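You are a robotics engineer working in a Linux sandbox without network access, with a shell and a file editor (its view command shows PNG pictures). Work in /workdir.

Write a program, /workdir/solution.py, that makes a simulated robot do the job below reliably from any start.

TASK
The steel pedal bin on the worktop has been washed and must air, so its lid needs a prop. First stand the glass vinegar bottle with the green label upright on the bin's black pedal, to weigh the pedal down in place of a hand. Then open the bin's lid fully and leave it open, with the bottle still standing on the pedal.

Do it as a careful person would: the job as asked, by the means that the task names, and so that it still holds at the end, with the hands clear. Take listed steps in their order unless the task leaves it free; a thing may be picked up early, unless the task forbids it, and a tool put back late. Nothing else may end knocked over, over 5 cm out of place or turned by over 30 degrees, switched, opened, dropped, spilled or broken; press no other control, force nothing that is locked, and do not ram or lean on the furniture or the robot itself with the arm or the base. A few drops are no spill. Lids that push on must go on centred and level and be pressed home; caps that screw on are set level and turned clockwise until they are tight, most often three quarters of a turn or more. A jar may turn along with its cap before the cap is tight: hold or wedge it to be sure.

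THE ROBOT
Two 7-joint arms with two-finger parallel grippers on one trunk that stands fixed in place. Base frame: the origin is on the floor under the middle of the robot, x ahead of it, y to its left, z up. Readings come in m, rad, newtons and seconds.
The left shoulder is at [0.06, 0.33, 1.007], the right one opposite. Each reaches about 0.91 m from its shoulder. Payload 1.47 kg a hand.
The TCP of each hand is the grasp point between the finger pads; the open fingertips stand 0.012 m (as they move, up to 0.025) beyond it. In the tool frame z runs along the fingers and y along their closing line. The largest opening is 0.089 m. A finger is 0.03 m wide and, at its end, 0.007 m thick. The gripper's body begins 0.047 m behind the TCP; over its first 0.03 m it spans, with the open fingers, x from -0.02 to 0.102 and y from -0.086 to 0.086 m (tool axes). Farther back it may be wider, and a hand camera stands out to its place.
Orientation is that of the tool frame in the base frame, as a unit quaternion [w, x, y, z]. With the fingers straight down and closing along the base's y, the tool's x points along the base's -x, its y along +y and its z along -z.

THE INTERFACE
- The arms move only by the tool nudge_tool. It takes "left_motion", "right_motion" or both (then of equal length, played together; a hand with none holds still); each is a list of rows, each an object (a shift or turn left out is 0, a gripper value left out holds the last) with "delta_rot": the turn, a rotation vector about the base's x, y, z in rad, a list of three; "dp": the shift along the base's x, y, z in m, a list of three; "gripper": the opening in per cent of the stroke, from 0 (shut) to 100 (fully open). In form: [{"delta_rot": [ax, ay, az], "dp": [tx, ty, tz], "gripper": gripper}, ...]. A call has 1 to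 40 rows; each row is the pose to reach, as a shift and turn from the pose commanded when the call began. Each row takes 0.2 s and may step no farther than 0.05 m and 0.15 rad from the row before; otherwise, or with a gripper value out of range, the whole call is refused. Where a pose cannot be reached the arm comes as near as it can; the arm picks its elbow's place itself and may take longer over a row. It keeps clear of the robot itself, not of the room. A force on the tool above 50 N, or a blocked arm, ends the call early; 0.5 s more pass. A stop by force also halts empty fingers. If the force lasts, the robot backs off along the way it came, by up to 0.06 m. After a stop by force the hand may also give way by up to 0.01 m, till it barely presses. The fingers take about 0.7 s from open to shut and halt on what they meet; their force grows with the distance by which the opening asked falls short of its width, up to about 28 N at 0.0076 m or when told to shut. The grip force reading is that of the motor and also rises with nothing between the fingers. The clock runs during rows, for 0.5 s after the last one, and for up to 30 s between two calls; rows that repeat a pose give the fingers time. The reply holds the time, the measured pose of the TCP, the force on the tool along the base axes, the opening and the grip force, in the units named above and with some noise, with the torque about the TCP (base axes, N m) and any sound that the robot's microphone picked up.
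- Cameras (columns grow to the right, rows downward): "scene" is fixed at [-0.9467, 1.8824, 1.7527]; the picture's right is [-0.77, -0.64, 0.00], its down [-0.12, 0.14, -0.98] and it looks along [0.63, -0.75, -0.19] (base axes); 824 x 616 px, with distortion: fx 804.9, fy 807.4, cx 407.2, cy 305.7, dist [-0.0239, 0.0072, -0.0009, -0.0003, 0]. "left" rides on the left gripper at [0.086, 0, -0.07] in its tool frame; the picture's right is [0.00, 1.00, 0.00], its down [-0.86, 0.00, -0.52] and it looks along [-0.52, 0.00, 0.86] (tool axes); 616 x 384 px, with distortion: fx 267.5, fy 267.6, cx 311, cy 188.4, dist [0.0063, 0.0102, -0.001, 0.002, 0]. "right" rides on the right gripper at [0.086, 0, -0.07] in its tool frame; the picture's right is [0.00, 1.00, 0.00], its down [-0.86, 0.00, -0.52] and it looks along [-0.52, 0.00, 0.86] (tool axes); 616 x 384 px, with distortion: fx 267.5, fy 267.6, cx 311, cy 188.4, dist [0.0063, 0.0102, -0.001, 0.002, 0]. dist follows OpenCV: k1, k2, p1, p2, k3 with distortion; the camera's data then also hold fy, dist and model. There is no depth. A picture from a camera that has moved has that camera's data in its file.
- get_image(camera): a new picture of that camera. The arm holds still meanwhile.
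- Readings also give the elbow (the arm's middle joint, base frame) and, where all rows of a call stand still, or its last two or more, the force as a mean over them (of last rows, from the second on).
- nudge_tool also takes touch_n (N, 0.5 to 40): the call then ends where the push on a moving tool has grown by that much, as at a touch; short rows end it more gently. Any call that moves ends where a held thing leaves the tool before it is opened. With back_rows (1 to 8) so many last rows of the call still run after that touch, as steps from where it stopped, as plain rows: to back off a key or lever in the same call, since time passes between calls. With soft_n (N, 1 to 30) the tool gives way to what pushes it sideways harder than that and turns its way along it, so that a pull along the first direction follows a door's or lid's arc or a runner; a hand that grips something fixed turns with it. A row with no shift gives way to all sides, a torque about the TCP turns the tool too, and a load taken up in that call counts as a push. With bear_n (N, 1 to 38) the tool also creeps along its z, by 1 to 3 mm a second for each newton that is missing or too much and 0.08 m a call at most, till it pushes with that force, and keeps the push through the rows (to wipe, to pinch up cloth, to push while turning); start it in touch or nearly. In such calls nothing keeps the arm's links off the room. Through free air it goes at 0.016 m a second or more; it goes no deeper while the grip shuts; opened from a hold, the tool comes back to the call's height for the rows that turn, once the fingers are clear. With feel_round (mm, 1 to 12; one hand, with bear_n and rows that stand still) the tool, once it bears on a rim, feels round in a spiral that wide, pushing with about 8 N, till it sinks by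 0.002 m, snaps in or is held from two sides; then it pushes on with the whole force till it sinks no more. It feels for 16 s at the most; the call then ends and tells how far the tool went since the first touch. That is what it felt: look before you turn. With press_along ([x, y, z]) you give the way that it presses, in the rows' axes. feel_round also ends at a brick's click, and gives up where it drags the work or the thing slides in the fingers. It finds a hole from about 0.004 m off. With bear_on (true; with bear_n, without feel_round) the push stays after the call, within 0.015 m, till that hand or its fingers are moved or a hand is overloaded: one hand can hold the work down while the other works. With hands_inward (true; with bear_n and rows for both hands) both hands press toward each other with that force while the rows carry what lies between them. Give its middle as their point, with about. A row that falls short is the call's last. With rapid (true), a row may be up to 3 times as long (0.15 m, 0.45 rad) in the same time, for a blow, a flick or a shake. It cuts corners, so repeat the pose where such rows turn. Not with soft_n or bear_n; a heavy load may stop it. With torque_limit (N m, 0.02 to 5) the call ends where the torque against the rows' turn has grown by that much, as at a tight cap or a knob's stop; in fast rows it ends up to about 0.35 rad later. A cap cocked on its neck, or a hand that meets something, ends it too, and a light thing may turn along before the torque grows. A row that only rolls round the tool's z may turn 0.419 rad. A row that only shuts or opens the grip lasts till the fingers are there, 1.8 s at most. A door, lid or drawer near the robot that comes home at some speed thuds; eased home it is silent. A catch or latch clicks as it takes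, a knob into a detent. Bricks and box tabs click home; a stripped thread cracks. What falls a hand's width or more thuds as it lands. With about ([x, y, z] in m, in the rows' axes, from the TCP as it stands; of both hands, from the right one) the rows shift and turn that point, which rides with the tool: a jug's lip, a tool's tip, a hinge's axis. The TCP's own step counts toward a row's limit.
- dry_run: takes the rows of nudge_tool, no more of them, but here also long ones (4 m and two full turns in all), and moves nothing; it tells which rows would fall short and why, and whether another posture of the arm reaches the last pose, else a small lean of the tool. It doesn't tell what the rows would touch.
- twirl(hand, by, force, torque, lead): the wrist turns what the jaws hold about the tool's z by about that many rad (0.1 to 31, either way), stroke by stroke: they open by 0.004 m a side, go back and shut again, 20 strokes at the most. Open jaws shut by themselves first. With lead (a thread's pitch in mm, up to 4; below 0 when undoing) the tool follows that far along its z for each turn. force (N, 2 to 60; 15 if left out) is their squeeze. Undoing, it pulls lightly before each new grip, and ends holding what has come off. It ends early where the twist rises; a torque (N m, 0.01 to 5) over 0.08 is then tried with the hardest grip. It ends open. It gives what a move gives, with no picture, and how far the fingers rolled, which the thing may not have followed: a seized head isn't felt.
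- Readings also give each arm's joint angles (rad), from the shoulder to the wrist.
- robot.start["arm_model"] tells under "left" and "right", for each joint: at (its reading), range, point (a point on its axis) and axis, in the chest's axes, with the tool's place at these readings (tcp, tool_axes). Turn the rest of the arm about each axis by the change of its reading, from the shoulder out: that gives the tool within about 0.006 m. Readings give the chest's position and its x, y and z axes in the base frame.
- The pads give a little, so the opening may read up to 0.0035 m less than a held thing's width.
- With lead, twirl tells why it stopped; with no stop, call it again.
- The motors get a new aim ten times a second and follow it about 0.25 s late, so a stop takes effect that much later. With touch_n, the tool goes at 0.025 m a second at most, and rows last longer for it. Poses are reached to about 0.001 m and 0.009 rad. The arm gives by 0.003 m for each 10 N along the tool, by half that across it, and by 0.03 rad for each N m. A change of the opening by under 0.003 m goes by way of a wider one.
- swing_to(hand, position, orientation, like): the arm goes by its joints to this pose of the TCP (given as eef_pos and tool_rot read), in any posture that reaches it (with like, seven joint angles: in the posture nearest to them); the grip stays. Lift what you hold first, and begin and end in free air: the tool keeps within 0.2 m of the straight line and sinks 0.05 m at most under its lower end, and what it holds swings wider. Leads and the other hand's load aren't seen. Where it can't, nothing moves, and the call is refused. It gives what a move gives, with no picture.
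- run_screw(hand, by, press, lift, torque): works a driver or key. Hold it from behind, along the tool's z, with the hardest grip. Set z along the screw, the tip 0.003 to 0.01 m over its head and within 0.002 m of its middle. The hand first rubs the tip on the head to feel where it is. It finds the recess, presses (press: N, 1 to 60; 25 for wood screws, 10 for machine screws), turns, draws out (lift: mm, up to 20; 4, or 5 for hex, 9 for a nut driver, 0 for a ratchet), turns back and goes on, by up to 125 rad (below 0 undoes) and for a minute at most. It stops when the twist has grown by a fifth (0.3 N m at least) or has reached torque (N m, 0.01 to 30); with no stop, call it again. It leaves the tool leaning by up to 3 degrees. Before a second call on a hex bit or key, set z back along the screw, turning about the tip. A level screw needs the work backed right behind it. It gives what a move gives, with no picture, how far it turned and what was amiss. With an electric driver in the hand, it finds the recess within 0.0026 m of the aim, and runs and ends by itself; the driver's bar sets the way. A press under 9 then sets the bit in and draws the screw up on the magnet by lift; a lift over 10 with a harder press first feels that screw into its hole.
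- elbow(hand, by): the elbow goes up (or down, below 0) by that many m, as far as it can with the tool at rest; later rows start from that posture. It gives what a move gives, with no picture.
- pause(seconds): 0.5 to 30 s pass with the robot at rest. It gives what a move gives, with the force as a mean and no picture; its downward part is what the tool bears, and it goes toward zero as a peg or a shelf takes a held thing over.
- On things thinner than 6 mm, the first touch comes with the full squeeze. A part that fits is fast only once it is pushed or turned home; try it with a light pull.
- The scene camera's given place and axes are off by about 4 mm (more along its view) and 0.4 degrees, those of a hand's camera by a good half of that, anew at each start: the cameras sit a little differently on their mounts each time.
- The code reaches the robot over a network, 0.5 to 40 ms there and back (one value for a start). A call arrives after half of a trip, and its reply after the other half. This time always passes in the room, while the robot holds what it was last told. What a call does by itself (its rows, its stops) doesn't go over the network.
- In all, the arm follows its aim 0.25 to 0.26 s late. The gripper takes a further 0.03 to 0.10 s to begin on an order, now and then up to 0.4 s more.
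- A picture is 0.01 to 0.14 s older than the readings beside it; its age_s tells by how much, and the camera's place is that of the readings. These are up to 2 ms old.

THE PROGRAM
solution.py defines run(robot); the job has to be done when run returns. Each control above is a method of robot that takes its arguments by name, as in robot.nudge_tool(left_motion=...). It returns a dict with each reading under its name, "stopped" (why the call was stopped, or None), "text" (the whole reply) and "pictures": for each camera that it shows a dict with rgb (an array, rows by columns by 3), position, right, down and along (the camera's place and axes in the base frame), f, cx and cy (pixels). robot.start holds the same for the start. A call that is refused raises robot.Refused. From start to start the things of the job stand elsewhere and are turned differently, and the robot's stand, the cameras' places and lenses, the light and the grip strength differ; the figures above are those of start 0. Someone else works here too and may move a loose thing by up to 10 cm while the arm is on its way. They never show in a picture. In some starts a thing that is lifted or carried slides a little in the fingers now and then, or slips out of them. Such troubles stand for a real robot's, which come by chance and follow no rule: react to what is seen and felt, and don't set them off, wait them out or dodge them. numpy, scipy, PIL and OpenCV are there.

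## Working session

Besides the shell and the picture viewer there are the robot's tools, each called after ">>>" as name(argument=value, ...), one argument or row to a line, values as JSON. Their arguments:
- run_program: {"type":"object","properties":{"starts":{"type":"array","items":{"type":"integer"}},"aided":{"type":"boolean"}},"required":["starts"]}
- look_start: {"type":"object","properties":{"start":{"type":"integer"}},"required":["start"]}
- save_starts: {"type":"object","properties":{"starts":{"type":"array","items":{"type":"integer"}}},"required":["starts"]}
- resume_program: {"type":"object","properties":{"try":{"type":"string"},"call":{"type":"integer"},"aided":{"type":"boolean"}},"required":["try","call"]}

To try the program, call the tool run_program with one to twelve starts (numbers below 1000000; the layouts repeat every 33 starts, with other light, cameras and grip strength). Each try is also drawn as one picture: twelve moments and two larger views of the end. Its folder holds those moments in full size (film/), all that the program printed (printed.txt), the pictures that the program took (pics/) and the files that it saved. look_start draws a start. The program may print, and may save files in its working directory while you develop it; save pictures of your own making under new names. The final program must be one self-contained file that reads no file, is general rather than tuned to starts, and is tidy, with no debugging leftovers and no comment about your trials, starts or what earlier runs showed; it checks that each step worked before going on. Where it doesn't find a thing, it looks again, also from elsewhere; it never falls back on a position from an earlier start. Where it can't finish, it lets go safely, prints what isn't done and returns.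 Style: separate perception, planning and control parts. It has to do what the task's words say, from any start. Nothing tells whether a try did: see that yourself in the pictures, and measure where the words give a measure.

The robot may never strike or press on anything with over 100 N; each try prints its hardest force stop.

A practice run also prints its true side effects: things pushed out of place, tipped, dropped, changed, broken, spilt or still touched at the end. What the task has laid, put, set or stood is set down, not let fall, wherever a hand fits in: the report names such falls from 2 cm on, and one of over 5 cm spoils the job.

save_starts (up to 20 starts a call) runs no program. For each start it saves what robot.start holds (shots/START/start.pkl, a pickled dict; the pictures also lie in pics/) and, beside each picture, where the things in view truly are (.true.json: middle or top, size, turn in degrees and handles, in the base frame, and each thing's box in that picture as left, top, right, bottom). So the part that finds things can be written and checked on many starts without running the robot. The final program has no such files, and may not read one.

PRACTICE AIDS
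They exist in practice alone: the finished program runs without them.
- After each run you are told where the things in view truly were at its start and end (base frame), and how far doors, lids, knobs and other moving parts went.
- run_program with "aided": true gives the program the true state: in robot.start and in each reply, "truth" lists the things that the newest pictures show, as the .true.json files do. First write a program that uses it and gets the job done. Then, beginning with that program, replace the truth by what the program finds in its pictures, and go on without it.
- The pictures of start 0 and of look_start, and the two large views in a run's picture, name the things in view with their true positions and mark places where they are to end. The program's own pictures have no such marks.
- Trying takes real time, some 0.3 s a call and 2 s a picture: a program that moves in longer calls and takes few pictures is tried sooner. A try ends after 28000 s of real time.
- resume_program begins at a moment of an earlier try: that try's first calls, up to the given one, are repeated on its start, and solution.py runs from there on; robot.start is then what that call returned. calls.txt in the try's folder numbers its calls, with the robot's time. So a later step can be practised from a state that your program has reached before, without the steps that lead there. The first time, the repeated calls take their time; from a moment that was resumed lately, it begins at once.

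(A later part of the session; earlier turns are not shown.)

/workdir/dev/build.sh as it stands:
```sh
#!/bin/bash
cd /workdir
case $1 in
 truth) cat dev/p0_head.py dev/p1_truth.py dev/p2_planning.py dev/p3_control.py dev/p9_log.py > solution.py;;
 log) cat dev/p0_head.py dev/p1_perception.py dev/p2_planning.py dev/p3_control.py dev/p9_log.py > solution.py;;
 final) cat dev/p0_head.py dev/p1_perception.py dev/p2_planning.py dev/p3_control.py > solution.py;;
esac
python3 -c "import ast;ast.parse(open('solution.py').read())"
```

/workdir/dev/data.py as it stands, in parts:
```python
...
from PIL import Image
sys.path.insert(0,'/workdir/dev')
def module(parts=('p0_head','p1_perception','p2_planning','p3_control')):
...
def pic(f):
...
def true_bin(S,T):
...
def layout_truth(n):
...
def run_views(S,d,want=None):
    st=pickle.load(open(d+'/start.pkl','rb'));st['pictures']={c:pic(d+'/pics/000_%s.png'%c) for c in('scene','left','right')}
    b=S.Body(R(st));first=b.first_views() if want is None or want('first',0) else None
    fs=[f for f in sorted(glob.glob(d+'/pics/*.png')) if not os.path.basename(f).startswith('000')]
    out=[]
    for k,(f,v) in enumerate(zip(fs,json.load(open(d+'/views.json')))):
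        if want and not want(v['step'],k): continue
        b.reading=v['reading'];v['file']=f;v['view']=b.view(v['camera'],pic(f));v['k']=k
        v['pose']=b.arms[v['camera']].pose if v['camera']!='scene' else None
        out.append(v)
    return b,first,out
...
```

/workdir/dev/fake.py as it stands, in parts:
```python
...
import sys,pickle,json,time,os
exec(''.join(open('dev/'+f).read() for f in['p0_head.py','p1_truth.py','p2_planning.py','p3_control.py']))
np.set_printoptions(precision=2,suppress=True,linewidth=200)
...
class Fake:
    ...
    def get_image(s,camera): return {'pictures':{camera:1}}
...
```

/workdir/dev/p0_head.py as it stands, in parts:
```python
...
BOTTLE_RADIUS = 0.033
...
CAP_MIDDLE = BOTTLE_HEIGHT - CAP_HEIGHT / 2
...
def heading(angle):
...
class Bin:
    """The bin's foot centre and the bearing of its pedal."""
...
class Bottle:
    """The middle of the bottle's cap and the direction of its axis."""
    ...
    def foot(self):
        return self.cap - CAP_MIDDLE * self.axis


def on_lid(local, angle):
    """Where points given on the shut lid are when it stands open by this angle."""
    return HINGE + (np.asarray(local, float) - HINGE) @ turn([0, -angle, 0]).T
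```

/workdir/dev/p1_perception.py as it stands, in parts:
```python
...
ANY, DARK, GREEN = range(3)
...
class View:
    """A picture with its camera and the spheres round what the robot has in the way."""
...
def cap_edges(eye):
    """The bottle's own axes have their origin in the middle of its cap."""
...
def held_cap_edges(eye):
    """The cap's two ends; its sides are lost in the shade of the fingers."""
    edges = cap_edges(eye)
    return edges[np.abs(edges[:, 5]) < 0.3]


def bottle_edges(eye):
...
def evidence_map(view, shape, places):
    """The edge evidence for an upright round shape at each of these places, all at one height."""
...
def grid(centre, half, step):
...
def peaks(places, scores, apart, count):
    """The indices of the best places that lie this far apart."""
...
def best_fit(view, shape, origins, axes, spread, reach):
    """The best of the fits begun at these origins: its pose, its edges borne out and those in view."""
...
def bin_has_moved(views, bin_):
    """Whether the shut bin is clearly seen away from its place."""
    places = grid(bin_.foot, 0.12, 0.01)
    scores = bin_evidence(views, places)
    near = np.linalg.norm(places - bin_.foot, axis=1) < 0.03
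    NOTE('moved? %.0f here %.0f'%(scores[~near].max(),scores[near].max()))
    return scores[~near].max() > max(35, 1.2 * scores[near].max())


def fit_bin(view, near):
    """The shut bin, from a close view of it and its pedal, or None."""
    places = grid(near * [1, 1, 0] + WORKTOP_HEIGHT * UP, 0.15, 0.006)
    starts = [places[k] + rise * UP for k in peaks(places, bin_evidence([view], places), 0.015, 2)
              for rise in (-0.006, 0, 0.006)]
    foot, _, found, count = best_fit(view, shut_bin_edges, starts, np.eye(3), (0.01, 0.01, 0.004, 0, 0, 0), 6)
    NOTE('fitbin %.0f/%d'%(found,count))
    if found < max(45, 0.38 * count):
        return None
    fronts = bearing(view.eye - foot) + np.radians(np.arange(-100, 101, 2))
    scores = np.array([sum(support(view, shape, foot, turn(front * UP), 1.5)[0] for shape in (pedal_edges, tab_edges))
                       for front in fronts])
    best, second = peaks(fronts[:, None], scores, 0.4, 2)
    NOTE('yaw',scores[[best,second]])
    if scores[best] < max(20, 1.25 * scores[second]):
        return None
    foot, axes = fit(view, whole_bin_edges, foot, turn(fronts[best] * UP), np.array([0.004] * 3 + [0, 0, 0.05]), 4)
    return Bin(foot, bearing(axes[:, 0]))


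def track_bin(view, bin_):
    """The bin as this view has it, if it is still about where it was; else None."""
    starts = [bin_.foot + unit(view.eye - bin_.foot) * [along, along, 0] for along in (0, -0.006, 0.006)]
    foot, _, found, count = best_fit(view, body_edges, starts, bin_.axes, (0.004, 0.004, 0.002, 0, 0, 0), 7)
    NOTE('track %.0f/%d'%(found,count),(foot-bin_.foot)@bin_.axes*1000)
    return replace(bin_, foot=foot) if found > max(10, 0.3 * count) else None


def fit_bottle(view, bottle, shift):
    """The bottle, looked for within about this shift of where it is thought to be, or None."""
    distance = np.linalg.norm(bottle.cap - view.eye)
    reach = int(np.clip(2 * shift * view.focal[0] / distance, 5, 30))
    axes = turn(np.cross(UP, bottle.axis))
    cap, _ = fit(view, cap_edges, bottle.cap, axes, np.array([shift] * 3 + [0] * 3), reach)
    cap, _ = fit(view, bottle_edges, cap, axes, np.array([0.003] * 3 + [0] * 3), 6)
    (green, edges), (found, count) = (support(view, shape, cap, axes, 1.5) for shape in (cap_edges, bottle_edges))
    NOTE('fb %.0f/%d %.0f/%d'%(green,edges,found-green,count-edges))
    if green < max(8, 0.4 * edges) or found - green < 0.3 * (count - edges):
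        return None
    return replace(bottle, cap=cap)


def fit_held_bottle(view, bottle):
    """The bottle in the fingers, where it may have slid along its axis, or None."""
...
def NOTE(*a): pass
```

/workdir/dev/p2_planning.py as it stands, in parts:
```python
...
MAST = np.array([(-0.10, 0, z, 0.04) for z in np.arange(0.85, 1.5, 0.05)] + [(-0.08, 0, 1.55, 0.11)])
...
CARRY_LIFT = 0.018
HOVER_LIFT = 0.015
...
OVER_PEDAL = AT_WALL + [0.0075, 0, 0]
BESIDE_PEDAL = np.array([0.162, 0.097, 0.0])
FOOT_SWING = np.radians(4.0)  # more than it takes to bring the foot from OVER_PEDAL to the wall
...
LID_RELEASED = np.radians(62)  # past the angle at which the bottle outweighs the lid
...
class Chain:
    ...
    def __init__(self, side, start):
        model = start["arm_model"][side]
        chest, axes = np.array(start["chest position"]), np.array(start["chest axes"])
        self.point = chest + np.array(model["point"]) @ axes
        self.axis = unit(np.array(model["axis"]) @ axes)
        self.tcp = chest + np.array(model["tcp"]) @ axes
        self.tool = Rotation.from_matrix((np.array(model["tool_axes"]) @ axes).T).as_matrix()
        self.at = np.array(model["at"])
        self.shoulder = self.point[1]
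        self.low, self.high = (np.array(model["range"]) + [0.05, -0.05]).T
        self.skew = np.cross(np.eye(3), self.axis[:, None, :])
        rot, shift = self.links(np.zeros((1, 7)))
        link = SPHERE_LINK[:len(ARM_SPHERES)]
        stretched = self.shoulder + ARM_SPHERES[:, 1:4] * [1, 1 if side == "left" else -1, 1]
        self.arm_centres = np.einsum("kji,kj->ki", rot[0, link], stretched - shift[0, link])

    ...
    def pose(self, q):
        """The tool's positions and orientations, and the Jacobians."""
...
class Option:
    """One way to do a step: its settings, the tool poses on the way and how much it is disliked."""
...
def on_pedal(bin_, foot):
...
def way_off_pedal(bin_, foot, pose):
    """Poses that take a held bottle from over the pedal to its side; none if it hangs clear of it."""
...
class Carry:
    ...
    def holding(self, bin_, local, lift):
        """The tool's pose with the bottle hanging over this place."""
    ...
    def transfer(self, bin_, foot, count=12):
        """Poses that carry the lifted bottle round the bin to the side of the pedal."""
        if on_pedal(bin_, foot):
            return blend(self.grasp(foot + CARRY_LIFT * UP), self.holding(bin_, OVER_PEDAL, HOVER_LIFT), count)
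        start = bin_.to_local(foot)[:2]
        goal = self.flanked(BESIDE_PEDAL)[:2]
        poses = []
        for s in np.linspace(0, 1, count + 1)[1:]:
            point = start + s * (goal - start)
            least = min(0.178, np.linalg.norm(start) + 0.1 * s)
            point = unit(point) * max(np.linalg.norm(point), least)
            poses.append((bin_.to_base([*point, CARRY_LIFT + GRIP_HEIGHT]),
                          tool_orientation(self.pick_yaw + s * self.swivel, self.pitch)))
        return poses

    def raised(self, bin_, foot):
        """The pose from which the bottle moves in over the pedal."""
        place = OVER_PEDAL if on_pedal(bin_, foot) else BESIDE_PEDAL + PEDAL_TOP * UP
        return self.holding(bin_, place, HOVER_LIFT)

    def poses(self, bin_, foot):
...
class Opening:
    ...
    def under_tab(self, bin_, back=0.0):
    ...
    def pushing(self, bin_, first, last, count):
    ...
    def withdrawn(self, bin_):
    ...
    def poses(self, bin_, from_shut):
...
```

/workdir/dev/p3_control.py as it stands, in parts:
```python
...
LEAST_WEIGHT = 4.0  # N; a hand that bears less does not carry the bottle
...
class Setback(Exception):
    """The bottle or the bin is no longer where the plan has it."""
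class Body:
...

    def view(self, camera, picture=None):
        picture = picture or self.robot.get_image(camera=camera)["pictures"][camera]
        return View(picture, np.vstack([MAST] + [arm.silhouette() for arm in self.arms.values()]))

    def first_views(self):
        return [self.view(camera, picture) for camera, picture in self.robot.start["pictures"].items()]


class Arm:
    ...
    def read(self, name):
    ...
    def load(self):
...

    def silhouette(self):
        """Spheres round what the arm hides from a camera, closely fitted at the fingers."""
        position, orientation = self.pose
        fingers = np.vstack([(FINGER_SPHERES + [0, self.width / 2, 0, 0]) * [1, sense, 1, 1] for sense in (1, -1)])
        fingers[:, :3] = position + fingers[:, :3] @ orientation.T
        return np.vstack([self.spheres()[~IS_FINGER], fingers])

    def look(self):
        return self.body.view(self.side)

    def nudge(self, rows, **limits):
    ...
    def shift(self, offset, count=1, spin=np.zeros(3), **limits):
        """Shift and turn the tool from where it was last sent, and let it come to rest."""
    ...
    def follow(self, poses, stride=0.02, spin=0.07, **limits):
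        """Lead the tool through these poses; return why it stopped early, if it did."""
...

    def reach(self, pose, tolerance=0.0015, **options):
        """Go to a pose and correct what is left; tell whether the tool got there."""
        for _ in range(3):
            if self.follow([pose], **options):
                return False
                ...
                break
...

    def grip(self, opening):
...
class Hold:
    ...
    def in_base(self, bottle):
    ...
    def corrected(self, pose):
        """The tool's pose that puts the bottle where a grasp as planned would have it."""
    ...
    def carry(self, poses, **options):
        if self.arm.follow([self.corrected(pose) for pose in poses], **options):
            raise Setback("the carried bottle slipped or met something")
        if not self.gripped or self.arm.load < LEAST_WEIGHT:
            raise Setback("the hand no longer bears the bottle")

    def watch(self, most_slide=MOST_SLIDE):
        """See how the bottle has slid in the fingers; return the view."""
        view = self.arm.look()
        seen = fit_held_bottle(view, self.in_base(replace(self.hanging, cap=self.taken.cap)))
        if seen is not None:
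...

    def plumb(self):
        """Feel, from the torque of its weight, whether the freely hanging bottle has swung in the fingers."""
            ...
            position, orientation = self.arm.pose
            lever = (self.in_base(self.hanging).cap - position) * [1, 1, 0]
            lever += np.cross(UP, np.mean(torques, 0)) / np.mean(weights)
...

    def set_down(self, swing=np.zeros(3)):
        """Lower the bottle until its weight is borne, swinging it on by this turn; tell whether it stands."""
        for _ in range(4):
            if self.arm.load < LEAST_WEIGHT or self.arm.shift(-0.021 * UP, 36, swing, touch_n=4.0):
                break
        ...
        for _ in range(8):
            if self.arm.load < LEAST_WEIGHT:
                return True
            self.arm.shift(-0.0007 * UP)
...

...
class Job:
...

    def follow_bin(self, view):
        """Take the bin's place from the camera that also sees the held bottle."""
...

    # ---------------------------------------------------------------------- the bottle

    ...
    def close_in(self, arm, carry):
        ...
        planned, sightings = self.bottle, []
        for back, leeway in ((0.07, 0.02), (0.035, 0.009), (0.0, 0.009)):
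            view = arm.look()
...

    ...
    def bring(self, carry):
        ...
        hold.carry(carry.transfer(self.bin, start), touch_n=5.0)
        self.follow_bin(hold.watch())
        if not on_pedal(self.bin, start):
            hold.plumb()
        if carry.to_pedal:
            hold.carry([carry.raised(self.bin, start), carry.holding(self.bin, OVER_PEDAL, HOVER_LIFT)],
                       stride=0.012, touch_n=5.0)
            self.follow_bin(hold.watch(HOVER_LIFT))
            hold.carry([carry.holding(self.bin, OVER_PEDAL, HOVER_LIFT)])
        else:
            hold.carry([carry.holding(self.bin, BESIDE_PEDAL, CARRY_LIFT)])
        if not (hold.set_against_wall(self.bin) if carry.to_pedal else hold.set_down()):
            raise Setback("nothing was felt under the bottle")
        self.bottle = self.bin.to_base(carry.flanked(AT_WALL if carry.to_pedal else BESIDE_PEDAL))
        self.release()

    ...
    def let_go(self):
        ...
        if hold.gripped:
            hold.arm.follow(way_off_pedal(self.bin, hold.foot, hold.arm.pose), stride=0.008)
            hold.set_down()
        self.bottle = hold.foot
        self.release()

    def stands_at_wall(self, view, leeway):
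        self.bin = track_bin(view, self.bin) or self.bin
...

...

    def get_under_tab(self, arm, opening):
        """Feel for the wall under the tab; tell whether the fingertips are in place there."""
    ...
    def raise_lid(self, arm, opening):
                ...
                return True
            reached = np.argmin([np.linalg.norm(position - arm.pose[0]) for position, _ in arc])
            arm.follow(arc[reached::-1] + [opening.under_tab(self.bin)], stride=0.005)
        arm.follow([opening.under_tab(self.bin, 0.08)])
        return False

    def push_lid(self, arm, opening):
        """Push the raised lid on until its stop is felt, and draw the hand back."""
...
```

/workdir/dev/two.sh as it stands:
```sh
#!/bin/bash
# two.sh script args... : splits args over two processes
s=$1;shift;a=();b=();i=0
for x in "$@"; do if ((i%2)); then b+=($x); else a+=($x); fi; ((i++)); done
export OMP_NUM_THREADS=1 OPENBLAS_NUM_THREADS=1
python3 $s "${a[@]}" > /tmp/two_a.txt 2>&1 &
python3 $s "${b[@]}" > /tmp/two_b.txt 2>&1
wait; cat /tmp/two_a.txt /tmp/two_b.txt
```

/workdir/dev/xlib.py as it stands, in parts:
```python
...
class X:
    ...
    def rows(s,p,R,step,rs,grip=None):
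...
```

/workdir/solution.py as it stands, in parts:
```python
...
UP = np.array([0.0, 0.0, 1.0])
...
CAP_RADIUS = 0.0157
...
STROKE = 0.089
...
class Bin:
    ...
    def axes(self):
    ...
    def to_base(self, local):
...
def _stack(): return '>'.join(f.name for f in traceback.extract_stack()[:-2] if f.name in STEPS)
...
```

View /tmp/a.png

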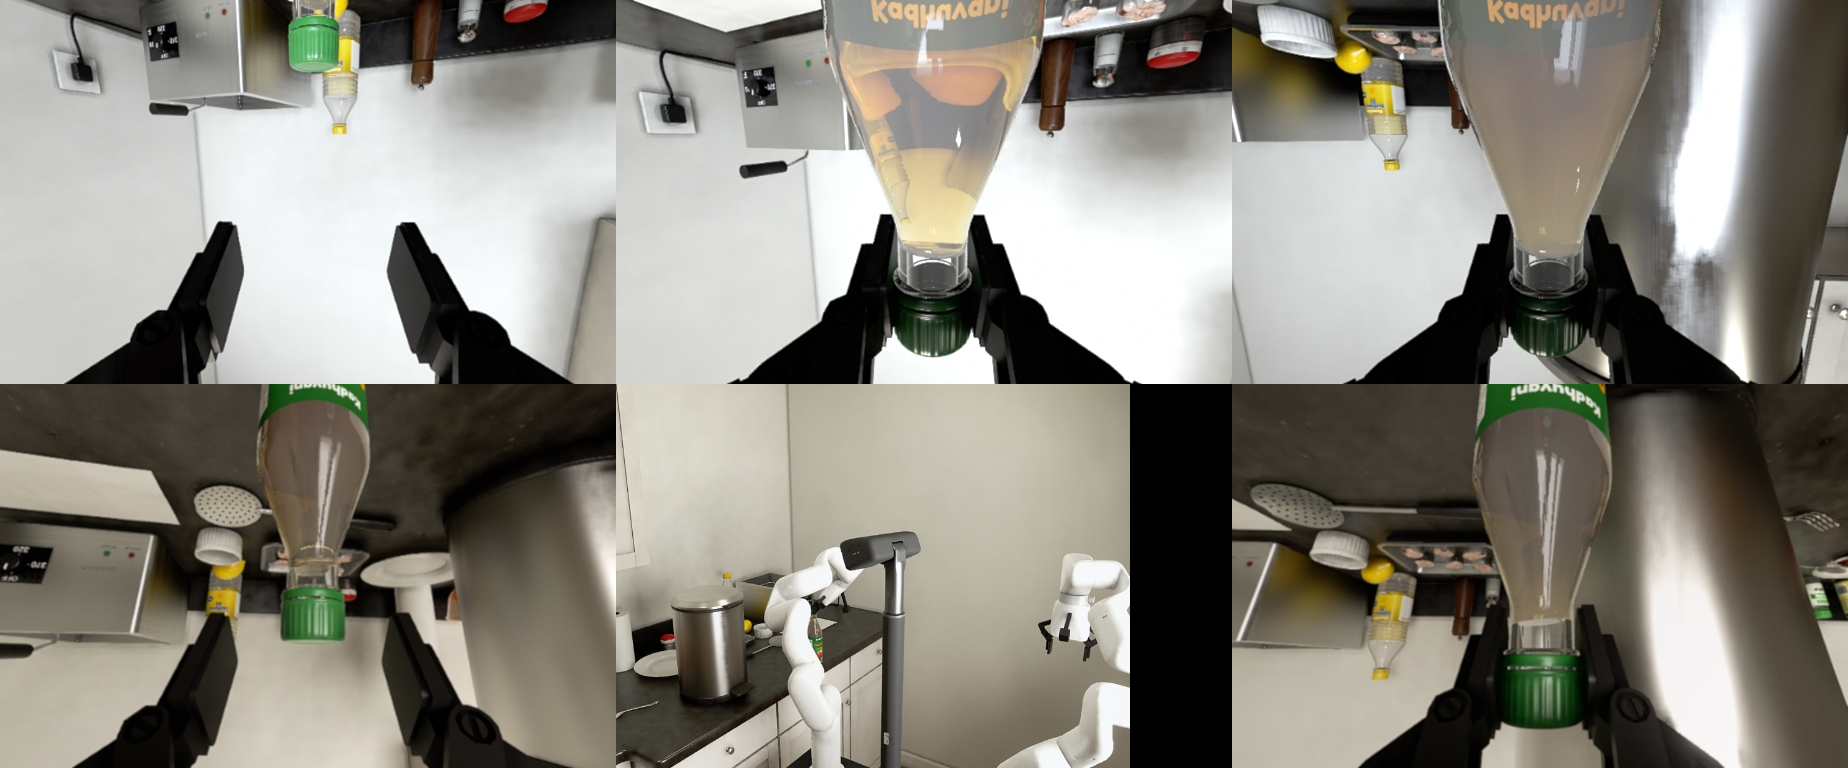

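```bash
cd /workdir/dev; python3 - <<'EOF'
s=open('p1_perception.py').read()
s=s.replace('''    edges = cap_edges(eye)
    return edges[np.abs(edges[:, 5]) < 0.3]
''','''    edges = cap_edges(eye)
    ends = edges[np.abs(edges[:, 5]) < 0.3]
    return np.vstack([ends, np.column_stack([ends[:, :6], np.full(len(ends), ANY)])])
''')
s=s.replace('''    """The cap's two ends; its sides are lost in the shade of the fingers."""''','''    """The cap's two ends, by colour and by contrast; its sides are lost in the shade of the fingers."""''')
s=s.replace("near = np.linalg.norm(places - bin_.foot, axis=1) < 0.03","near = np.linalg.norm(places - bin_.foot, axis=1) < 0.055")
open('p1_perception.py','w').write(s)
s=open('p0_head.py').read()
s=s.replace('''        return self.cap - CAP_MIDDLE * self.axis
''','''        return self.cap - CAP_MIDDLE * self.axis

    @property
    def spheres(self):
        """Spheres that fill the glass: x, y, z, radius."""
        heights, radii = np.r_[np.linspace(0.025, 0.135, 6), 0.16, 0.18], [BOTTLE_RADIUS] * 6 + [0.026, 0.018]
        return np.column_stack([self.foot + np.outer(heights, self.axis), radii])
''')
open('p0_head.py','w').write(s)
s=open('p3_control.py').read()
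s=s.replace('''    def view(self, camera, picture=None):
        picture = picture or self.robot.get_image(camera=camera)["pictures"][camera]
        return View(picture, np.vstack([MAST] + [arm.silhouette() for arm in self.arms.values()]))

    def first_views(self):
        return [self.view(camera, picture) for camera, picture in self.robot.start["pictures"].items()]
''','''    def silhouette(self):
        return np.vstack([MAST] + [arm.silhouette() for arm in self.arms.values()])

    def view(self, camera, *in_the_way):
        picture = self.robot.get_image(camera=camera)["pictures"][camera]
        return View(picture, np.vstack([self.silhouette(), *in_the_way]))

    def first_views(self):
        return [View(picture, self.silhouette()) for picture in self.robot.start["pictures"].values()]
''')
s=s.replace('''    def look(self):
        return self.body.view(self.side)
''','''    def look(self, *in_the_way):
        return self.body.view(self.side, *in_the_way)
''')
s=s.replace('''        view = self.arm.look()
        seen = fit_held''','''        view = self.arm.look(self.in_base(self.hanging).spheres)
        seen = fit_held''')
s=s.replace("((0.07, 0.02), (0.035, 0.009), (0.0, 0.009))","((0.07, 0.02), (0.035, 0.014), (0.0, 0.009))")
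open('p3_control.py','w').write(s)
s=open('data.py').read()
s=s.replace("v['view']=b.view(v['camera'],pic(f))","v['view']=S.View(pic(f),b.silhouette())")
open('data.py','w').write(s)
EOF
cat > t_track.py <<'EOF'
import sys,time;sys.path.insert(0,'/workdir/dev')
from data import *
np.set_printoptions(precision=1,suppress=True,linewidth=250,sign=' ')
S=module();rng=np.random.default_rng(0);N=[];S.NOTE=lambda *a:N.append(a[0])
fr=lambda s:eval(s.split()[1].replace('/0','/1'))
for d in sys.argv[1:]:
    n=int(d.split('start')[-1]);TB=true_bin(S,layout_truth(n))
    b,f,V=run_views(S,d,lambda s,k:s.endswith('watch'));out=['%5d'%n];held=[]
    for i,v in enumerate(V):
        w=v['view'];p,R=v['pose'];bo=S.Bottle(p+.007*S.UP);w.spheres=np.vstack([w.spheres,bo.spheres])
        hs=[]
        for off in (0,.008):
            X=S.fit_held_bottle(w,S.Bottle(bo.cap+off*S.UP));hs.append(X and X.cap)
        held+=['%.2f'%fr(N[-1]),'None' if hs[0] is None or hs[1] is None else '%.1f/%.1f'%(1000*(hs[0]-bo.cap)[2],1000*(hs[1]-hs[0])[2])]
        if i==0: continue
        good=[];bad=[]
        for k in range(4):
            X=S.track_bin(w,S.Bin(TB.foot+rng.normal(0,.003,3)*[1,1,.6],TB.front));good.append((fr(N[-1]),X and np.linalg.norm((X.foot-TB.foot)[:2])*1000))
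        for k in range(14):
            X=S.track_bin(w,S.Bin(TB.foot+rng.uniform(.025,.1)*S.heading(rng.uniform(0,7)),TB.front));bad.append(fr(N[-1]))
        out+=['| true %.2f-%.2f err %.0f false'%(min(g[0] for g in good),max(g[0] for g in good),max(g[1] or 99 for g in good)),np.sort(bad)[::-1][:3]*100]
    print(*out,'|',*held)
EOF
time ./two.sh t_track.py ../runs/01[678]*
```

```text
   19 | true 0.52-0.54 err 1 false [ 36.8  30.   28.6] | true 0.64-0.65 err 1 false [ 42.9  40.6  40. ] | 0.80 0.7/0.0 0.77 0.3/0.0 0.78 0.7/-0.0
   21 | true 0.67-0.69 err 10 false [ 50.8  35.7  26.9] | true 0.75-0.76 err 4 false [ 41.5  38.8  37. ] | 0.61 0.3/0.0 0.59 0.2/0.0 0.61 0.4/0.0
 1014 | true 0.21-0.59 err 99 false [ 45.9  39.   33.3] | true 0.60-0.65 err 4 false [ 35.8  30.6  26.8] | 0.68 -0.7/-0.0 0.65 -1.0/-0.0 0.73 -0.8/0.0
 1016 | true 0.60-0.64 err 15 false [ 34.9  32.1  31.7] | true 0.69-0.72 err 4 false [ 42.9  27.7  23.1] | 0.82 0.4/0.0 0.77 -0.2/-0.0 0.80 0.1/-0.0
 1018 | true 0.61-0.63 err 2 false [ 53.3  40.   33.3] | true 0.63-0.68 err 1 false [ 38.   25.   20.3] | 0.75 -1.0/-0.0 0.80 -1.0/0.0 0.80 -0.9/-0.0
 1020 | true 0.62-0.67 err 6 false [ 55.4  47.3  46.2] | true 0.46-0.74 err 12 false [ 52.   47.8  45.8] | 0.80 -1.3/-0.0 0.80 -1.2/0.0 0.84 -1.0/-0.0
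 1022 | true 0.67-0.71 err 4 false [ 78.8  64.7  64.4] | true 0.41-0.74 err 14 false [ 48.5  48.4  43.1] | 0.82 -0.5/-0.0 0.82 -0.9/0.0 0.84 -1.2/-0.0
 2001 | true 0.56-0.62 err 8 false [ 38.2  33.3  31.1] | true 0.73-0.73 err 3 false [ 22.4  20.5  18.8] | 0.60 0.1/-0.0 0.52 0.2/0.1 0.52 -0.9/-0.3
 2003 | true 0.38-0.43 err 4 false [ 42.9  34.   33.9] | true 0.55-0.56 err 1 false [ 41.   32.4  31.5] | 0.70 1.0/-0.0 0.84 0.5/-0.0 0.82 0.2/0.0
 2005 | true 0.61-0.67 err 1 false [ 42.9  29.2  25.4] | true 0.43-0.76 err 11 false [ 47.5  47.5  42.4] | 0.68 0.3/0.0 0.77 0.2/0.0 0.75 0.1/0.0
 2007 | true 0.56-0.59 err 1 false [ 54.3  51.6  51.6] | true 0.73-0.76 err 2 false [ 45.9  42.7  27.3] | 0.75 -0.9/0.0 0.75 -0.9/-0.0 0.80 -1.1/-0.0
 2009 | true 0.65-0.78 err 4 false [ 63.6  37.7  30.2] | true 0.71-0.72 err 2 false [ 49.2  45.3  44.6] | 0.75 -0.5/-0.0 0.78 -0.9/-0.0 0.80 -1.5/-0.0
 2011 | true 0.59-0.64 err 3 false [ 54.3  41.1  34. ] | true 0.57-0.59 err 1 false [ 50.   36.5  34.3] | 0.82 -0.2/-0.0 0.82 -0.5/0.0 0.80 -0.3/-0.0
   20 | true 0.27-0.53 err 99 false [ 36.4  20.   20. ] | true 0.57-0.61 err 3 false [ 34.3  34.2  34.2] | 0.77 0.7/0.0 0.75 0.6/-0.0 0.77 0.6/0.0
 1012 | true 0.65-0.70 err 6 false [ 51.7  33.3  33.3] | true 0.70-0.71 err 2 false [ 41.3  39.2  37.8] | 0.73 -0.4/-0.0 0.77 -0.5/-0.0 0.77 -0.4/0.0
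 1015 | true 0.50-0.58 err 7 false [ 50.   34.5  29.1] | true 0.65-0.66 err 2 false [ 62.5  41.7  39.7] | 0.80 1.5/-0.0 0.80 1.0/-0.0 0.75 1.4/-0.0
 1017 | true 0.40-0.42 err 8 false [ 51.1  34.7  32.2] | true 0.58-0.59 err 6 false [ 43.3  41.2  27. ] | 0.73 -1.1/-0.0 0.72 -0.8/-0.0 0.67 -1.0/-0.0
 1019 | true 0.59-0.60 err 2 false [ 50.9  46.2  42.3] | true 0.64-0.65 err 1 false [ 39.7  39.5  35.2] | 0.75 0.2/-0.0 0.76 -0.1/-0.0 0.75 -0.8/0.0
 1021 | true 0.35-0.52 err 7 false [ 49.2  33.8  26.6] | true 0.45-0.69 err 12 false [ 40.   37.9  21.7] | 0.69 0.8/0.0 0.72 0.2/0.0 0.66 0.3/0.0
 2000 | true 0.60-0.62 err 2 false [ 41.7  40.   29.5] | true 0.63-0.66 err 3 false [ 42.6  38.7  38.3] | 0.77 0.4/-0.0 0.82 1.0/0.0 0.80 0.3/-0.0
 2002 | true 0.66-0.70 err 7 false [ 40.   36.   32.8] | true 0.63-0.64 err 3 false [ 22.4  20.8  18.6] | 0.68 1.3/0.0 0.75 0.6/-0.0 0.73 0.6/-0.0
 2004 | true 0.64-0.73 err 3 false [ 74.2  53.4  40.4] | true 0.67-0.69 err 3 false [ 42.9  38.2  35.7] | 0.75 0.0/0.0 0.82 0.5/-0.0 0.73 0.2/0.0
 2006 | true 0.55-0.64 err 13 false [ 37.5  36.4  36.4] | true 0.40-0.65 err 12 false [ 45.   41.   40.3] | 0.75 -0.7/-0.0 0.72 -1.2/-0.0 0.76 -1.0/0.0
 2008 | true 0.45-0.51 err 5 false [ 40.   24.1  21.2] | true 0.59-0.59 err 1 false [ 33.3  30.2  21.5] | 0.70 -1.1/-0.0 0.77 -1.0/-0.0 0.80 -0.6/-0.0
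 2010 | true 0.55-0.58 err 2 false [ 45.   38.5  32.7] | true 0.68-0.71 err 2 false [ 50.   47.9  38. ] | 0.73 0.3/0.0 0.77 0.2/-0.0 0.73 0.2/0.0
real	0m36.748s
user	1m8.746s
sys	0m0.399s
```

```bash
cd /workdir/dev; python3 - <<'EOF'
s=open('p1_perception.py').read()
a=s.index('def track_bin');b=s.index('def fit_bottle')
s=s[:a]+'''def track_bin(view, bin_):
    """The bin, shut or open, at its place or shifted by up to a hand's width, or None; its bearing is kept."""
    places = grid(bin_.foot, 0.11, 0.004)
    afar = places[peaks(places, evidence_map(view, body_edges, places), 0.012, 4)]
    spread = (0.004, 0.004, 0.002, 0, 0, 0)
    near, far = (best_fit(view, body_edges, starts, bin_.axes, spread, 7) for starts in (grid(bin_.foot, 0.006, 0.006), afar))
    foot, _, found, count = far if far[2] > 1.2 * near[2] else near
    NOTE('track %.0f/%d'%(found,count),(foot-bin_.foot)@bin_.axes*1000,near[2],far[2],np.linalg.norm(near[0]-far[0]))
    return replace(bin_, foot=foot) if found > max(12, 0.33 * count) else None


'''+s[b:]
open('p1_perception.py','w').write(s)
EOF
cat > t_track.py <<'EOF'
import sys,time;sys.path.insert(0,'/workdir/dev')
from data import *
np.set_printoptions(precision=0,suppress=True,linewidth=250,sign=' ')
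S=module();rng=np.random.default_rng(0);N=[];S.NOTE=lambda *a:N.append(a)
fr=lambda s:eval(s[0].split()[1].replace('/0','/1'))
for d in sys.argv[1:]:
    n=int(d.split('start')[-1]);TB=true_bin(S,layout_truth(n))
    b,f,V=run_views(S,d,lambda s,k:s.endswith('watch'));out=['%5d'%n];held=[]
    for i,v in enumerate(V):
        w=v['view'];p,R=v['pose'];bo=S.Bottle(p+.007*S.UP);w.spheres=np.vstack([w.spheres,bo.spheres])
        if i==0: continue
        good=[];bad=[];t=time.process_time()
        for k in range(4):
            X=S.track_bin(w,S.Bin(TB.foot+rng.normal(0,.0035,3)*[1,1,.6],TB.front));good.append((fr(N[-1]),X and np.linalg.norm((X.foot-TB.foot)[:2])*1000,N[-1][3]/N[-1][2]*(N[-1][4]>.012)))
        for k in range(6):
            P=TB.foot+rng.uniform(.02,.1)*S.heading(rng.uniform(0,7))
            X=S.track_bin(w,S.Bin(P,TB.front));bad.append('N' if X is None else '.' if np.linalg.norm(X.foot-TB.foot)<.012 else 'MISS' if np.linalg.norm(X.foot-P)<.013 else 'w')
        out+=['| %.2f-%.2f rival %.2f err'%(min(g[0] for g in good),max(g[0] for g in good),max(g[2] for g in good)),np.array([g[1] or 99 for g in good]),''.join(bad)]
    print(*out,'%.1fs'%((time.process_time()-t)/10))
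EOF
time ./two.sh t_track.py ../runs/01[678]*
```

```text
   19 | 0.56-0.56 rival 1.38 err [ 88.  88.  88.  88.] wwwwww | 0.65-0.69 rival 0.00 err [ 1.  1.  1.  1.] ...... 0.5s
   21 | 0.62-0.69 rival 1.23 err [ 99.   2.  10.   2.] MISSNMISSwww | 0.75-0.78 rival 0.00 err [ 4.  4.  4.  4.] ...... 0.6s
 1014 | 0.50-0.59 rival 1.12 err [ 9.  9.  6.  3.] wwwwww | 0.62-0.65 rival 0.00 err [ 4.  4.  4.  4.] ...... 0.6s
 1016 | 0.59-0.64 rival 1.23 err [  5.   5.  80.  89.] wwMISSwww | 0.70-0.73 rival 0.00 err [ 4.  4.  4.  4.] ...... 0.5s
 1018 | 0.59-0.63 rival 1.21 err [  6.   2.   3.  78.] wwwwww | 0.64-0.69 rival 0.00 err [ 1.  1.  1.  1.] ..w.w. 0.5s
 1020 | 0.52-0.67 rival 2.89 err [ 124.    6.    2.    2.] wwwwww | 0.75-0.75 rival 0.00 err [ 2.  2.  2.  2.] ...... 0.6s
 1022 | 0.69-0.72 rival 1.24 err [  4.  22.  22.  21.] wwwwww | 0.72-0.74 rival 0.00 err [ 4.  4.  4.  4.] ...... 0.7s
 2001 | 0.60-0.66 rival 0.91 err [ 4.  4.  4.  4.] w.w.w. | 0.73-0.73 rival 0.00 err [ 3.  3.  3.  3.] ...... 0.5s
 2003 | 0.40-0.45 rival 1.10 err [ 6.  6.  6.  4.] wMISSwwww | 0.55-0.56 rival 0.00 err [ 1.  1.  1.  1.] ...... 0.6s
 2005 | 0.55-0.67 rival 1.23 err [  1.   4.  94.   1.] ww.w.w | 0.71-0.76 rival 0.00 err [ 1.  1.  1.  1.] ...... 0.5s
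 2007 | 0.56-0.58 rival 1.09 err [ 1.  1.  2.  1.] .wwwww | 0.73-0.75 rival 0.00 err [ 2.  2.  2.  2.] ...... 0.5s
 2009 | 0.77-0.78 rival 1.03 err [ 2.  2.  2.  2.] w.wwww | 0.71-0.76 rival 0.00 err [ 2.  1.  2.  1.] ...... 0.4s
 2011 | 0.57-0.62 rival 1.20 err [ 2.  3.  3.  3.] wwwwww | 0.57-0.60 rival 0.00 err [ 1.  2.  2.  1.] ...... 0.3s
   20 | 0.51-0.53 rival 1.08 err [ 3.  3.  3.  3.] ..Nw.w | 0.58-0.61 rival 0.00 err [ 3.  3.  3.  3.] ...... 0.4s
 1012 | 0.67-0.70 rival 1.14 err [ 1.  6.  1.  6.] MISSwwwww | 0.70-0.72 rival 0.00 err [ 2.  1.  2.  2.] ...... 0.5s
 1015 | 0.54-0.57 rival 0.98 err [ 2.  2.  2.  2.] w.w... | 0.66-0.66 rival 0.00 err [ 2.  2.  2.  2.] ...... 0.6s
 1017 | 0.41-0.42 rival 1.18 err [ 8.  4.  4.  4.] .wwwww | 0.58-0.59 rival 0.00 err [ 6.  6.  6.  6.] ...... 0.4s
 1019 | 0.59-0.60 rival 1.12 err [ 2.  2.  2.  2.] wNwwww | 0.61-0.66 rival 0.00 err [ 1.  1.  1.  1.] ...... 0.5s
 1021 | 0.50-0.52 rival 1.14 err [ 3.  3.  3.  3.] w...ww | 0.68-0.69 rival 0.00 err [ 2.  2.  2.  2.] ...... 0.5s
 2000 | 0.57-0.64 rival 1.17 err [ 2.  9.  2.  2.] wwwwww | 0.63-0.66 rival 0.00 err [ 3.  3.  3.  3.] ...... 0.7s
 2002 | 0.58-0.68 rival 1.19 err [  7.   3.   3.  17.] wwwwww | 0.63-0.64 rival 0.00 err [ 2.  2.  2.  2.] ...... 0.5s
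 2004 | 0.66-0.73 rival 1.18 err [ 3.  3.  3.  3.] wwMISSwww | 0.67-0.69 rival 0.00 err [ 3.  3.  3.  3.] ...... 0.6s
 2006 | 0.57-0.66 rival 1.14 err [  3.  13.   3.   3.] wwNwww | 0.63-0.68 rival 0.00 err [ 3.  3.  3.  3.] ...... 0.5s
 2008 | 0.43-0.50 rival 1.05 err [ 4.  5.  5.  5.] ...... | 0.57-0.59 rival 0.00 err [ 1.  1.  1.  1.] ...... 0.5s
 2010 | 0.55-0.60 rival 1.19 err [  2.   2.  12.  12.] NNwwMISS. | 0.64-0.73 rival 0.00 err [ 2.  2.  2.  2.] ...... 0.4s
real	2m14.789s
user	4m11.150s
sys	0m2.345s
```

```bash
cd /workdir/dev; python3 - <<'EOF'
s=open('p1_perception.py').read()
s=s.replace('''    places = grid(bin_.foot, 0.11, 0.004)
    afar = places[peaks(places, evidence_map(view, body_edges, places), 0.012, 4)]
    spread = (0.004, 0.004, 0.002, 0, 0, 0)
    near, far = (best_fit(view, body_edges, starts, bin_.axes, spread, 7) for starts in (grid(bin_.foot, 0.006, 0.006), afar))
''','''    places = grid(bin_.foot, 0.11, 0.004)
    likely = places[peaks(places, evidence_map(view, body_edges, places), 0.012, 4)]
    near, far = (best_fit(view, body_edges, starts, bin_.axes, (0.004, 0.004, 0.002, 0, 0, 0), 7)
                 for starts in (grid(bin_.foot, 0.006, 0.006), likely))
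''')
s=s.replace("found > max(12, 0.33 * count)","found > max(15, 0.36 * count)")
s=s.replace("if scores[best] < max(20, 1.25 * scores[second]):","if scores[best] < max(18, 1.3 * scores[second]):")
open('p1_perception.py','w').write(s)

s=open('p2_planning.py').read()
s=s.replace('''BESIDE_PEDAL =''','''BEFORE_WALL = OVER_PEDAL + [0.005, 0, 0]  # where the wall is measured from
BESIDE_PEDAL =''')
s=s.replace("self.holding(bin_, OVER_PEDAL, HOVER_LIFT), count)","self.holding(bin_, BEFORE_WALL, HOVER_LIFT), count)")
s=s.replace("place = OVER_PEDAL if on_pedal","place = BEFORE_WALL if on_pedal")
open('p2_planning.py','w').write(s)

s=open('p3_control.py').read()
s=s.replace('''    def reach(self, pose''','''    def retrace(self, poses, **options):
        """Go back along poses that the tool has followed part of the way."""
        reached = np.argmin([np.linalg.norm(position - self.pose[0]) for position, _ in poses])
        self.follow(poses[reached::-1], **options)

    def reach(self, pose''')
s=s.replace('''    @property
    def foot(self):
        return self.in_base(self.hanging).foot

    @property
    def gripped(self):
        return self.arm.width > 1.2 * CAP_RADIUS
''','''    @property
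    def bottle(self):
        return self.in_base(self.hanging)

    @property
    def gripped(self):
        return self.arm.width > 1.2 * CAP_RADIUS

    @property
    def borne(self):
        return self.gripped and self.arm.load > LEAST_WEIGHT
''')
s=s.replace('''        if self.arm.follow([self.corrected(pose) for pose in poses], **options):
            raise Setback("the carried bottle slipped or met something")
        if not self.gripped or self.arm.load < LEAST_WEIGHT:
            raise Setback("the hand no longer bears the bottle")
''','''        path = [self.arm.pose] + [self.corrected(pose) for pose in poses]
        stopped = self.arm.follow(path[1:], **options)
        if not self.borne:
            raise Setback("the hand no longer bears the bottle")
        if stopped:
            self.arm.retrace(path, stride=0.012)
            raise Setback("the carried bottle was jolted")
''')
s=s.replace("self.arm.look(self.in_base(self.hanging).spheres)","self.arm.look(self.bottle.spheres)")
s=s.replace("(self.in_base(self.hanging).cap - position)","(self.bottle.cap - position)")
s=s.replace('''            if self.arm.load < LEAST_WEIGHT or self.arm.shift(''','''            if not self.borne or self.arm.shift(''')
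s=s.replace('''            if self.arm.load < LEAST_WEIGHT:
                return True''','''            if not self.borne:
                return True''')
a=s.index('    def follow_bin');b=s.index('    # ---------------------------------------------------------------------- the bottle')
s=s[:a]+'''    def measure_wall(self, view):
        """Take the bin's place from the camera that also sees the held bottle."""
        before, seen = self.bin, track_bin(view, self.bin)
        self.bin = seen or before
        if seen is None or np.linalg.norm(seen.foot - before.foot) > 0.018:
            raise Setback("the bin is not where it was")

'''+s[b:]
a=s.index('        self.follow_bin(hold.watch())');b=s.index('        if not (hold.set_against_wall')
s=s[:a]+'''        if not on_pedal(self.bin, start):
            hold.watch()
            hold.plumb()
            if bin_has_moved([self.body.view("scene")], self.bin):
                raise Setback("the bin has moved")
        if carry.to_pedal:
            hold.carry([carry.raised(self.bin, start), carry.holding(self.bin, BEFORE_WALL, HOVER_LIFT)], touch_n=5.0)
            self.measure_wall(hold.watch(HOVER_LIFT))
            hold.carry([carry.holding(self.bin, OVER_PEDAL, HOVER_LIFT)], stride=0.004)
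        else:
            hold.carry([carry.holding(self.bin, BESIDE_PEDAL, CARRY_LIFT)])
'''+s[b:]
s=s.replace('''            hold.arm.follow(way_off_pedal(self.bin, hold.foot, hold.arm.pose), stride=0.008)
            hold.set_down()
        self.bottle = hold.foot
''','''            hold.arm.follow(way_off_pedal(self.bin, hold.bottle.foot, hold.arm.pose), stride=0.008)
        if hold.borne:
            hold.plumb()
            hold.set_down(np.cross(hold.bottle.axis, UP))
        self.bottle = hold.bottle.foot
''')
s=s.replace('''            reached = np.argmin([np.linalg.norm(position - arm.pose[0]) for position, _ in arc])
            arm.follow(arc[reached::-1] + [opening.under_tab(self.bin)], stride=0.005)
''','''            arm.retrace([opening.under_tab(self.bin)] + arc, stride=0.005)
''')
open('p3_control.py','w').write(s)
EOF
cat > p9_fault.py <<'EOF'

FAULT=[None];USED=set()
def once(name):
    if FAULT[0] and FAULT[0][0]==name and name not in USED:
        USED.add(name);print('FAULT',FAULT[0]);print('FAULT',FAULT[0],file=SPY.f);return FAULT[0][1:]
def wrap_method(cls,name):
    def deco(f):
        old=getattr(cls,name);setattr(cls,name,lambda self,*a,**k:f(old,self,*a,**k))
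    return deco
@wrap_method(Job,'survey')
def _(old,self,views):
    old(self,views)
    if (a:=once('bottle')): self.bottle=self.bottle+self.bin.axes@[*a,0]
    if (a:=once('bin')): self.bin=replace(self.bin,foot=self.bin.to_base([*a,0]))
@wrap_method(Job,'pick')
def _(old,self,arm,carry):
    old(self,arm,carry)
    if (a:=once('high')): arm.grip(.045);arm.shift(a[0]*UP,3);arm.grip(0)
    if (a:=once('bin2')): self.bin=replace(self.bin,foot=self.bin.to_base([*a,0]))
@wrap_method(Arm,'nudge')
def _(old,self,rows,**k):
    st=_stack();f=FAULT[0]
    if f and f[0]=='weak' and k.get('touch_n')==5.0 and 'weak' not in USED:
        _.__dict__.setdefault('n',0);CNT[0]+=1
        if CNT[0]==f[1]:
            once('weak');i=int(f[2]*len(rows));rows=[dict(r) for r in rows]
            rows[i]['gripper']=100*(self.width-f[3])/STROKE
            if i+f[4]<len(rows): rows[i+f[4]]['gripper']=0
    return old(self,rows,**k)
CNT=[0]
@wrap_method(Job,'stands_at_wall')
def _(old,self,*a):
    r=old(self,*a);return False if once('redo') is not None else r
@wrap_method(Job,'get_under_tab')
def _(old,self,arm,opening):
    r=old(self,arm,opening)
    if (a:=once('tab')): self.bin=replace(self.bin,foot=self.bin.to_base([a[0],0,0]));arm.reach(opening.under_tab(self.bin))
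    return r
@wrap_method(Job,'push_lid')
def _(old,self,arm,opening):
    if once('nopush') is not None:
        arm.follow(opening.pushing(self.bin, LID_RELEASED - 0.05, LID_RELEASED - 0.05, 1), stride=0.012);arm.follow([opening.withdrawn(self.bin)])
    else: old(self,arm,opening)
_be=bin_evidence
def bin_evidence(views,places):
    s=_be(views,places)
    if (a:=once('place')): s=s+s.max()*1.1*np.exp(-np.sum((places-places[s.argmax()]-[*a,0])**2,1)/.03**2)
    return s
_co=carry_options
def carry_options(b,foot,sh,to_pedal):
    o=_co(b,foot,sh,to_pedal)
    if FAULT[0] and FAULT[0][0]=='stage' and 'stage' not in USED:
        if to_pedal: return [Option(x.settings,[(p+[0,0,3],R) for p,R in x.poses]) for x in o[:2]]
        CNT[0]+=1
        if CNT[0]==2: once('stage')
    return o
_run2=run
def run(robot):
    FAULT[0]=FAULTS.get(round(float(robot.start['pictures']['scene']['position'][0]),3))
    _run2(robot)
EOF
cat > fault.sh <<'EOF'
#!/bin/bash
# fault.sh "{start:(fault,args)}"
cd /workdir; dev/build.sh log; cat dev/p9_fault.py >> solution.py
python3 - "$1" >> solution.py <<'P'
import sys,json
print('FAULTS=',{round(json.load(open('shots/%d/pics/000_scene.json'%n))['position'][0],3):f for n,f in eval(sys.argv[1]).items()})
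P
tail -1 solution.py
EOF
chmod +x fault.sh; ./fault.sh "{33:('bottle',-.03,.07),34:('bin',-.06,-.05),35:('high',.006),36:('high',.011),37:('weak',1,.4,.0008,99),38:('weak',1,.5,-.004,2),39:('redo',),40:('tab',.02),41:('nopush',),42:('stage',)}"
```

```text
FAULTS= {-0.025: ('bottle', -0.03, 0.07), -0.333: ('bin', -0.06, -0.05), -0.066: ('high', 0.006), 1.218: ('high', 0.011), -0.252: ('weak', 1, 0.4, 0.0008, 99), -0.081: ('weak', 1, 0.5, -0.004, 2), 1.257: ('redo',), 0.076: ('tab', 0.02), 0.066: ('nopush',), -0.116: ('stage',)}
```

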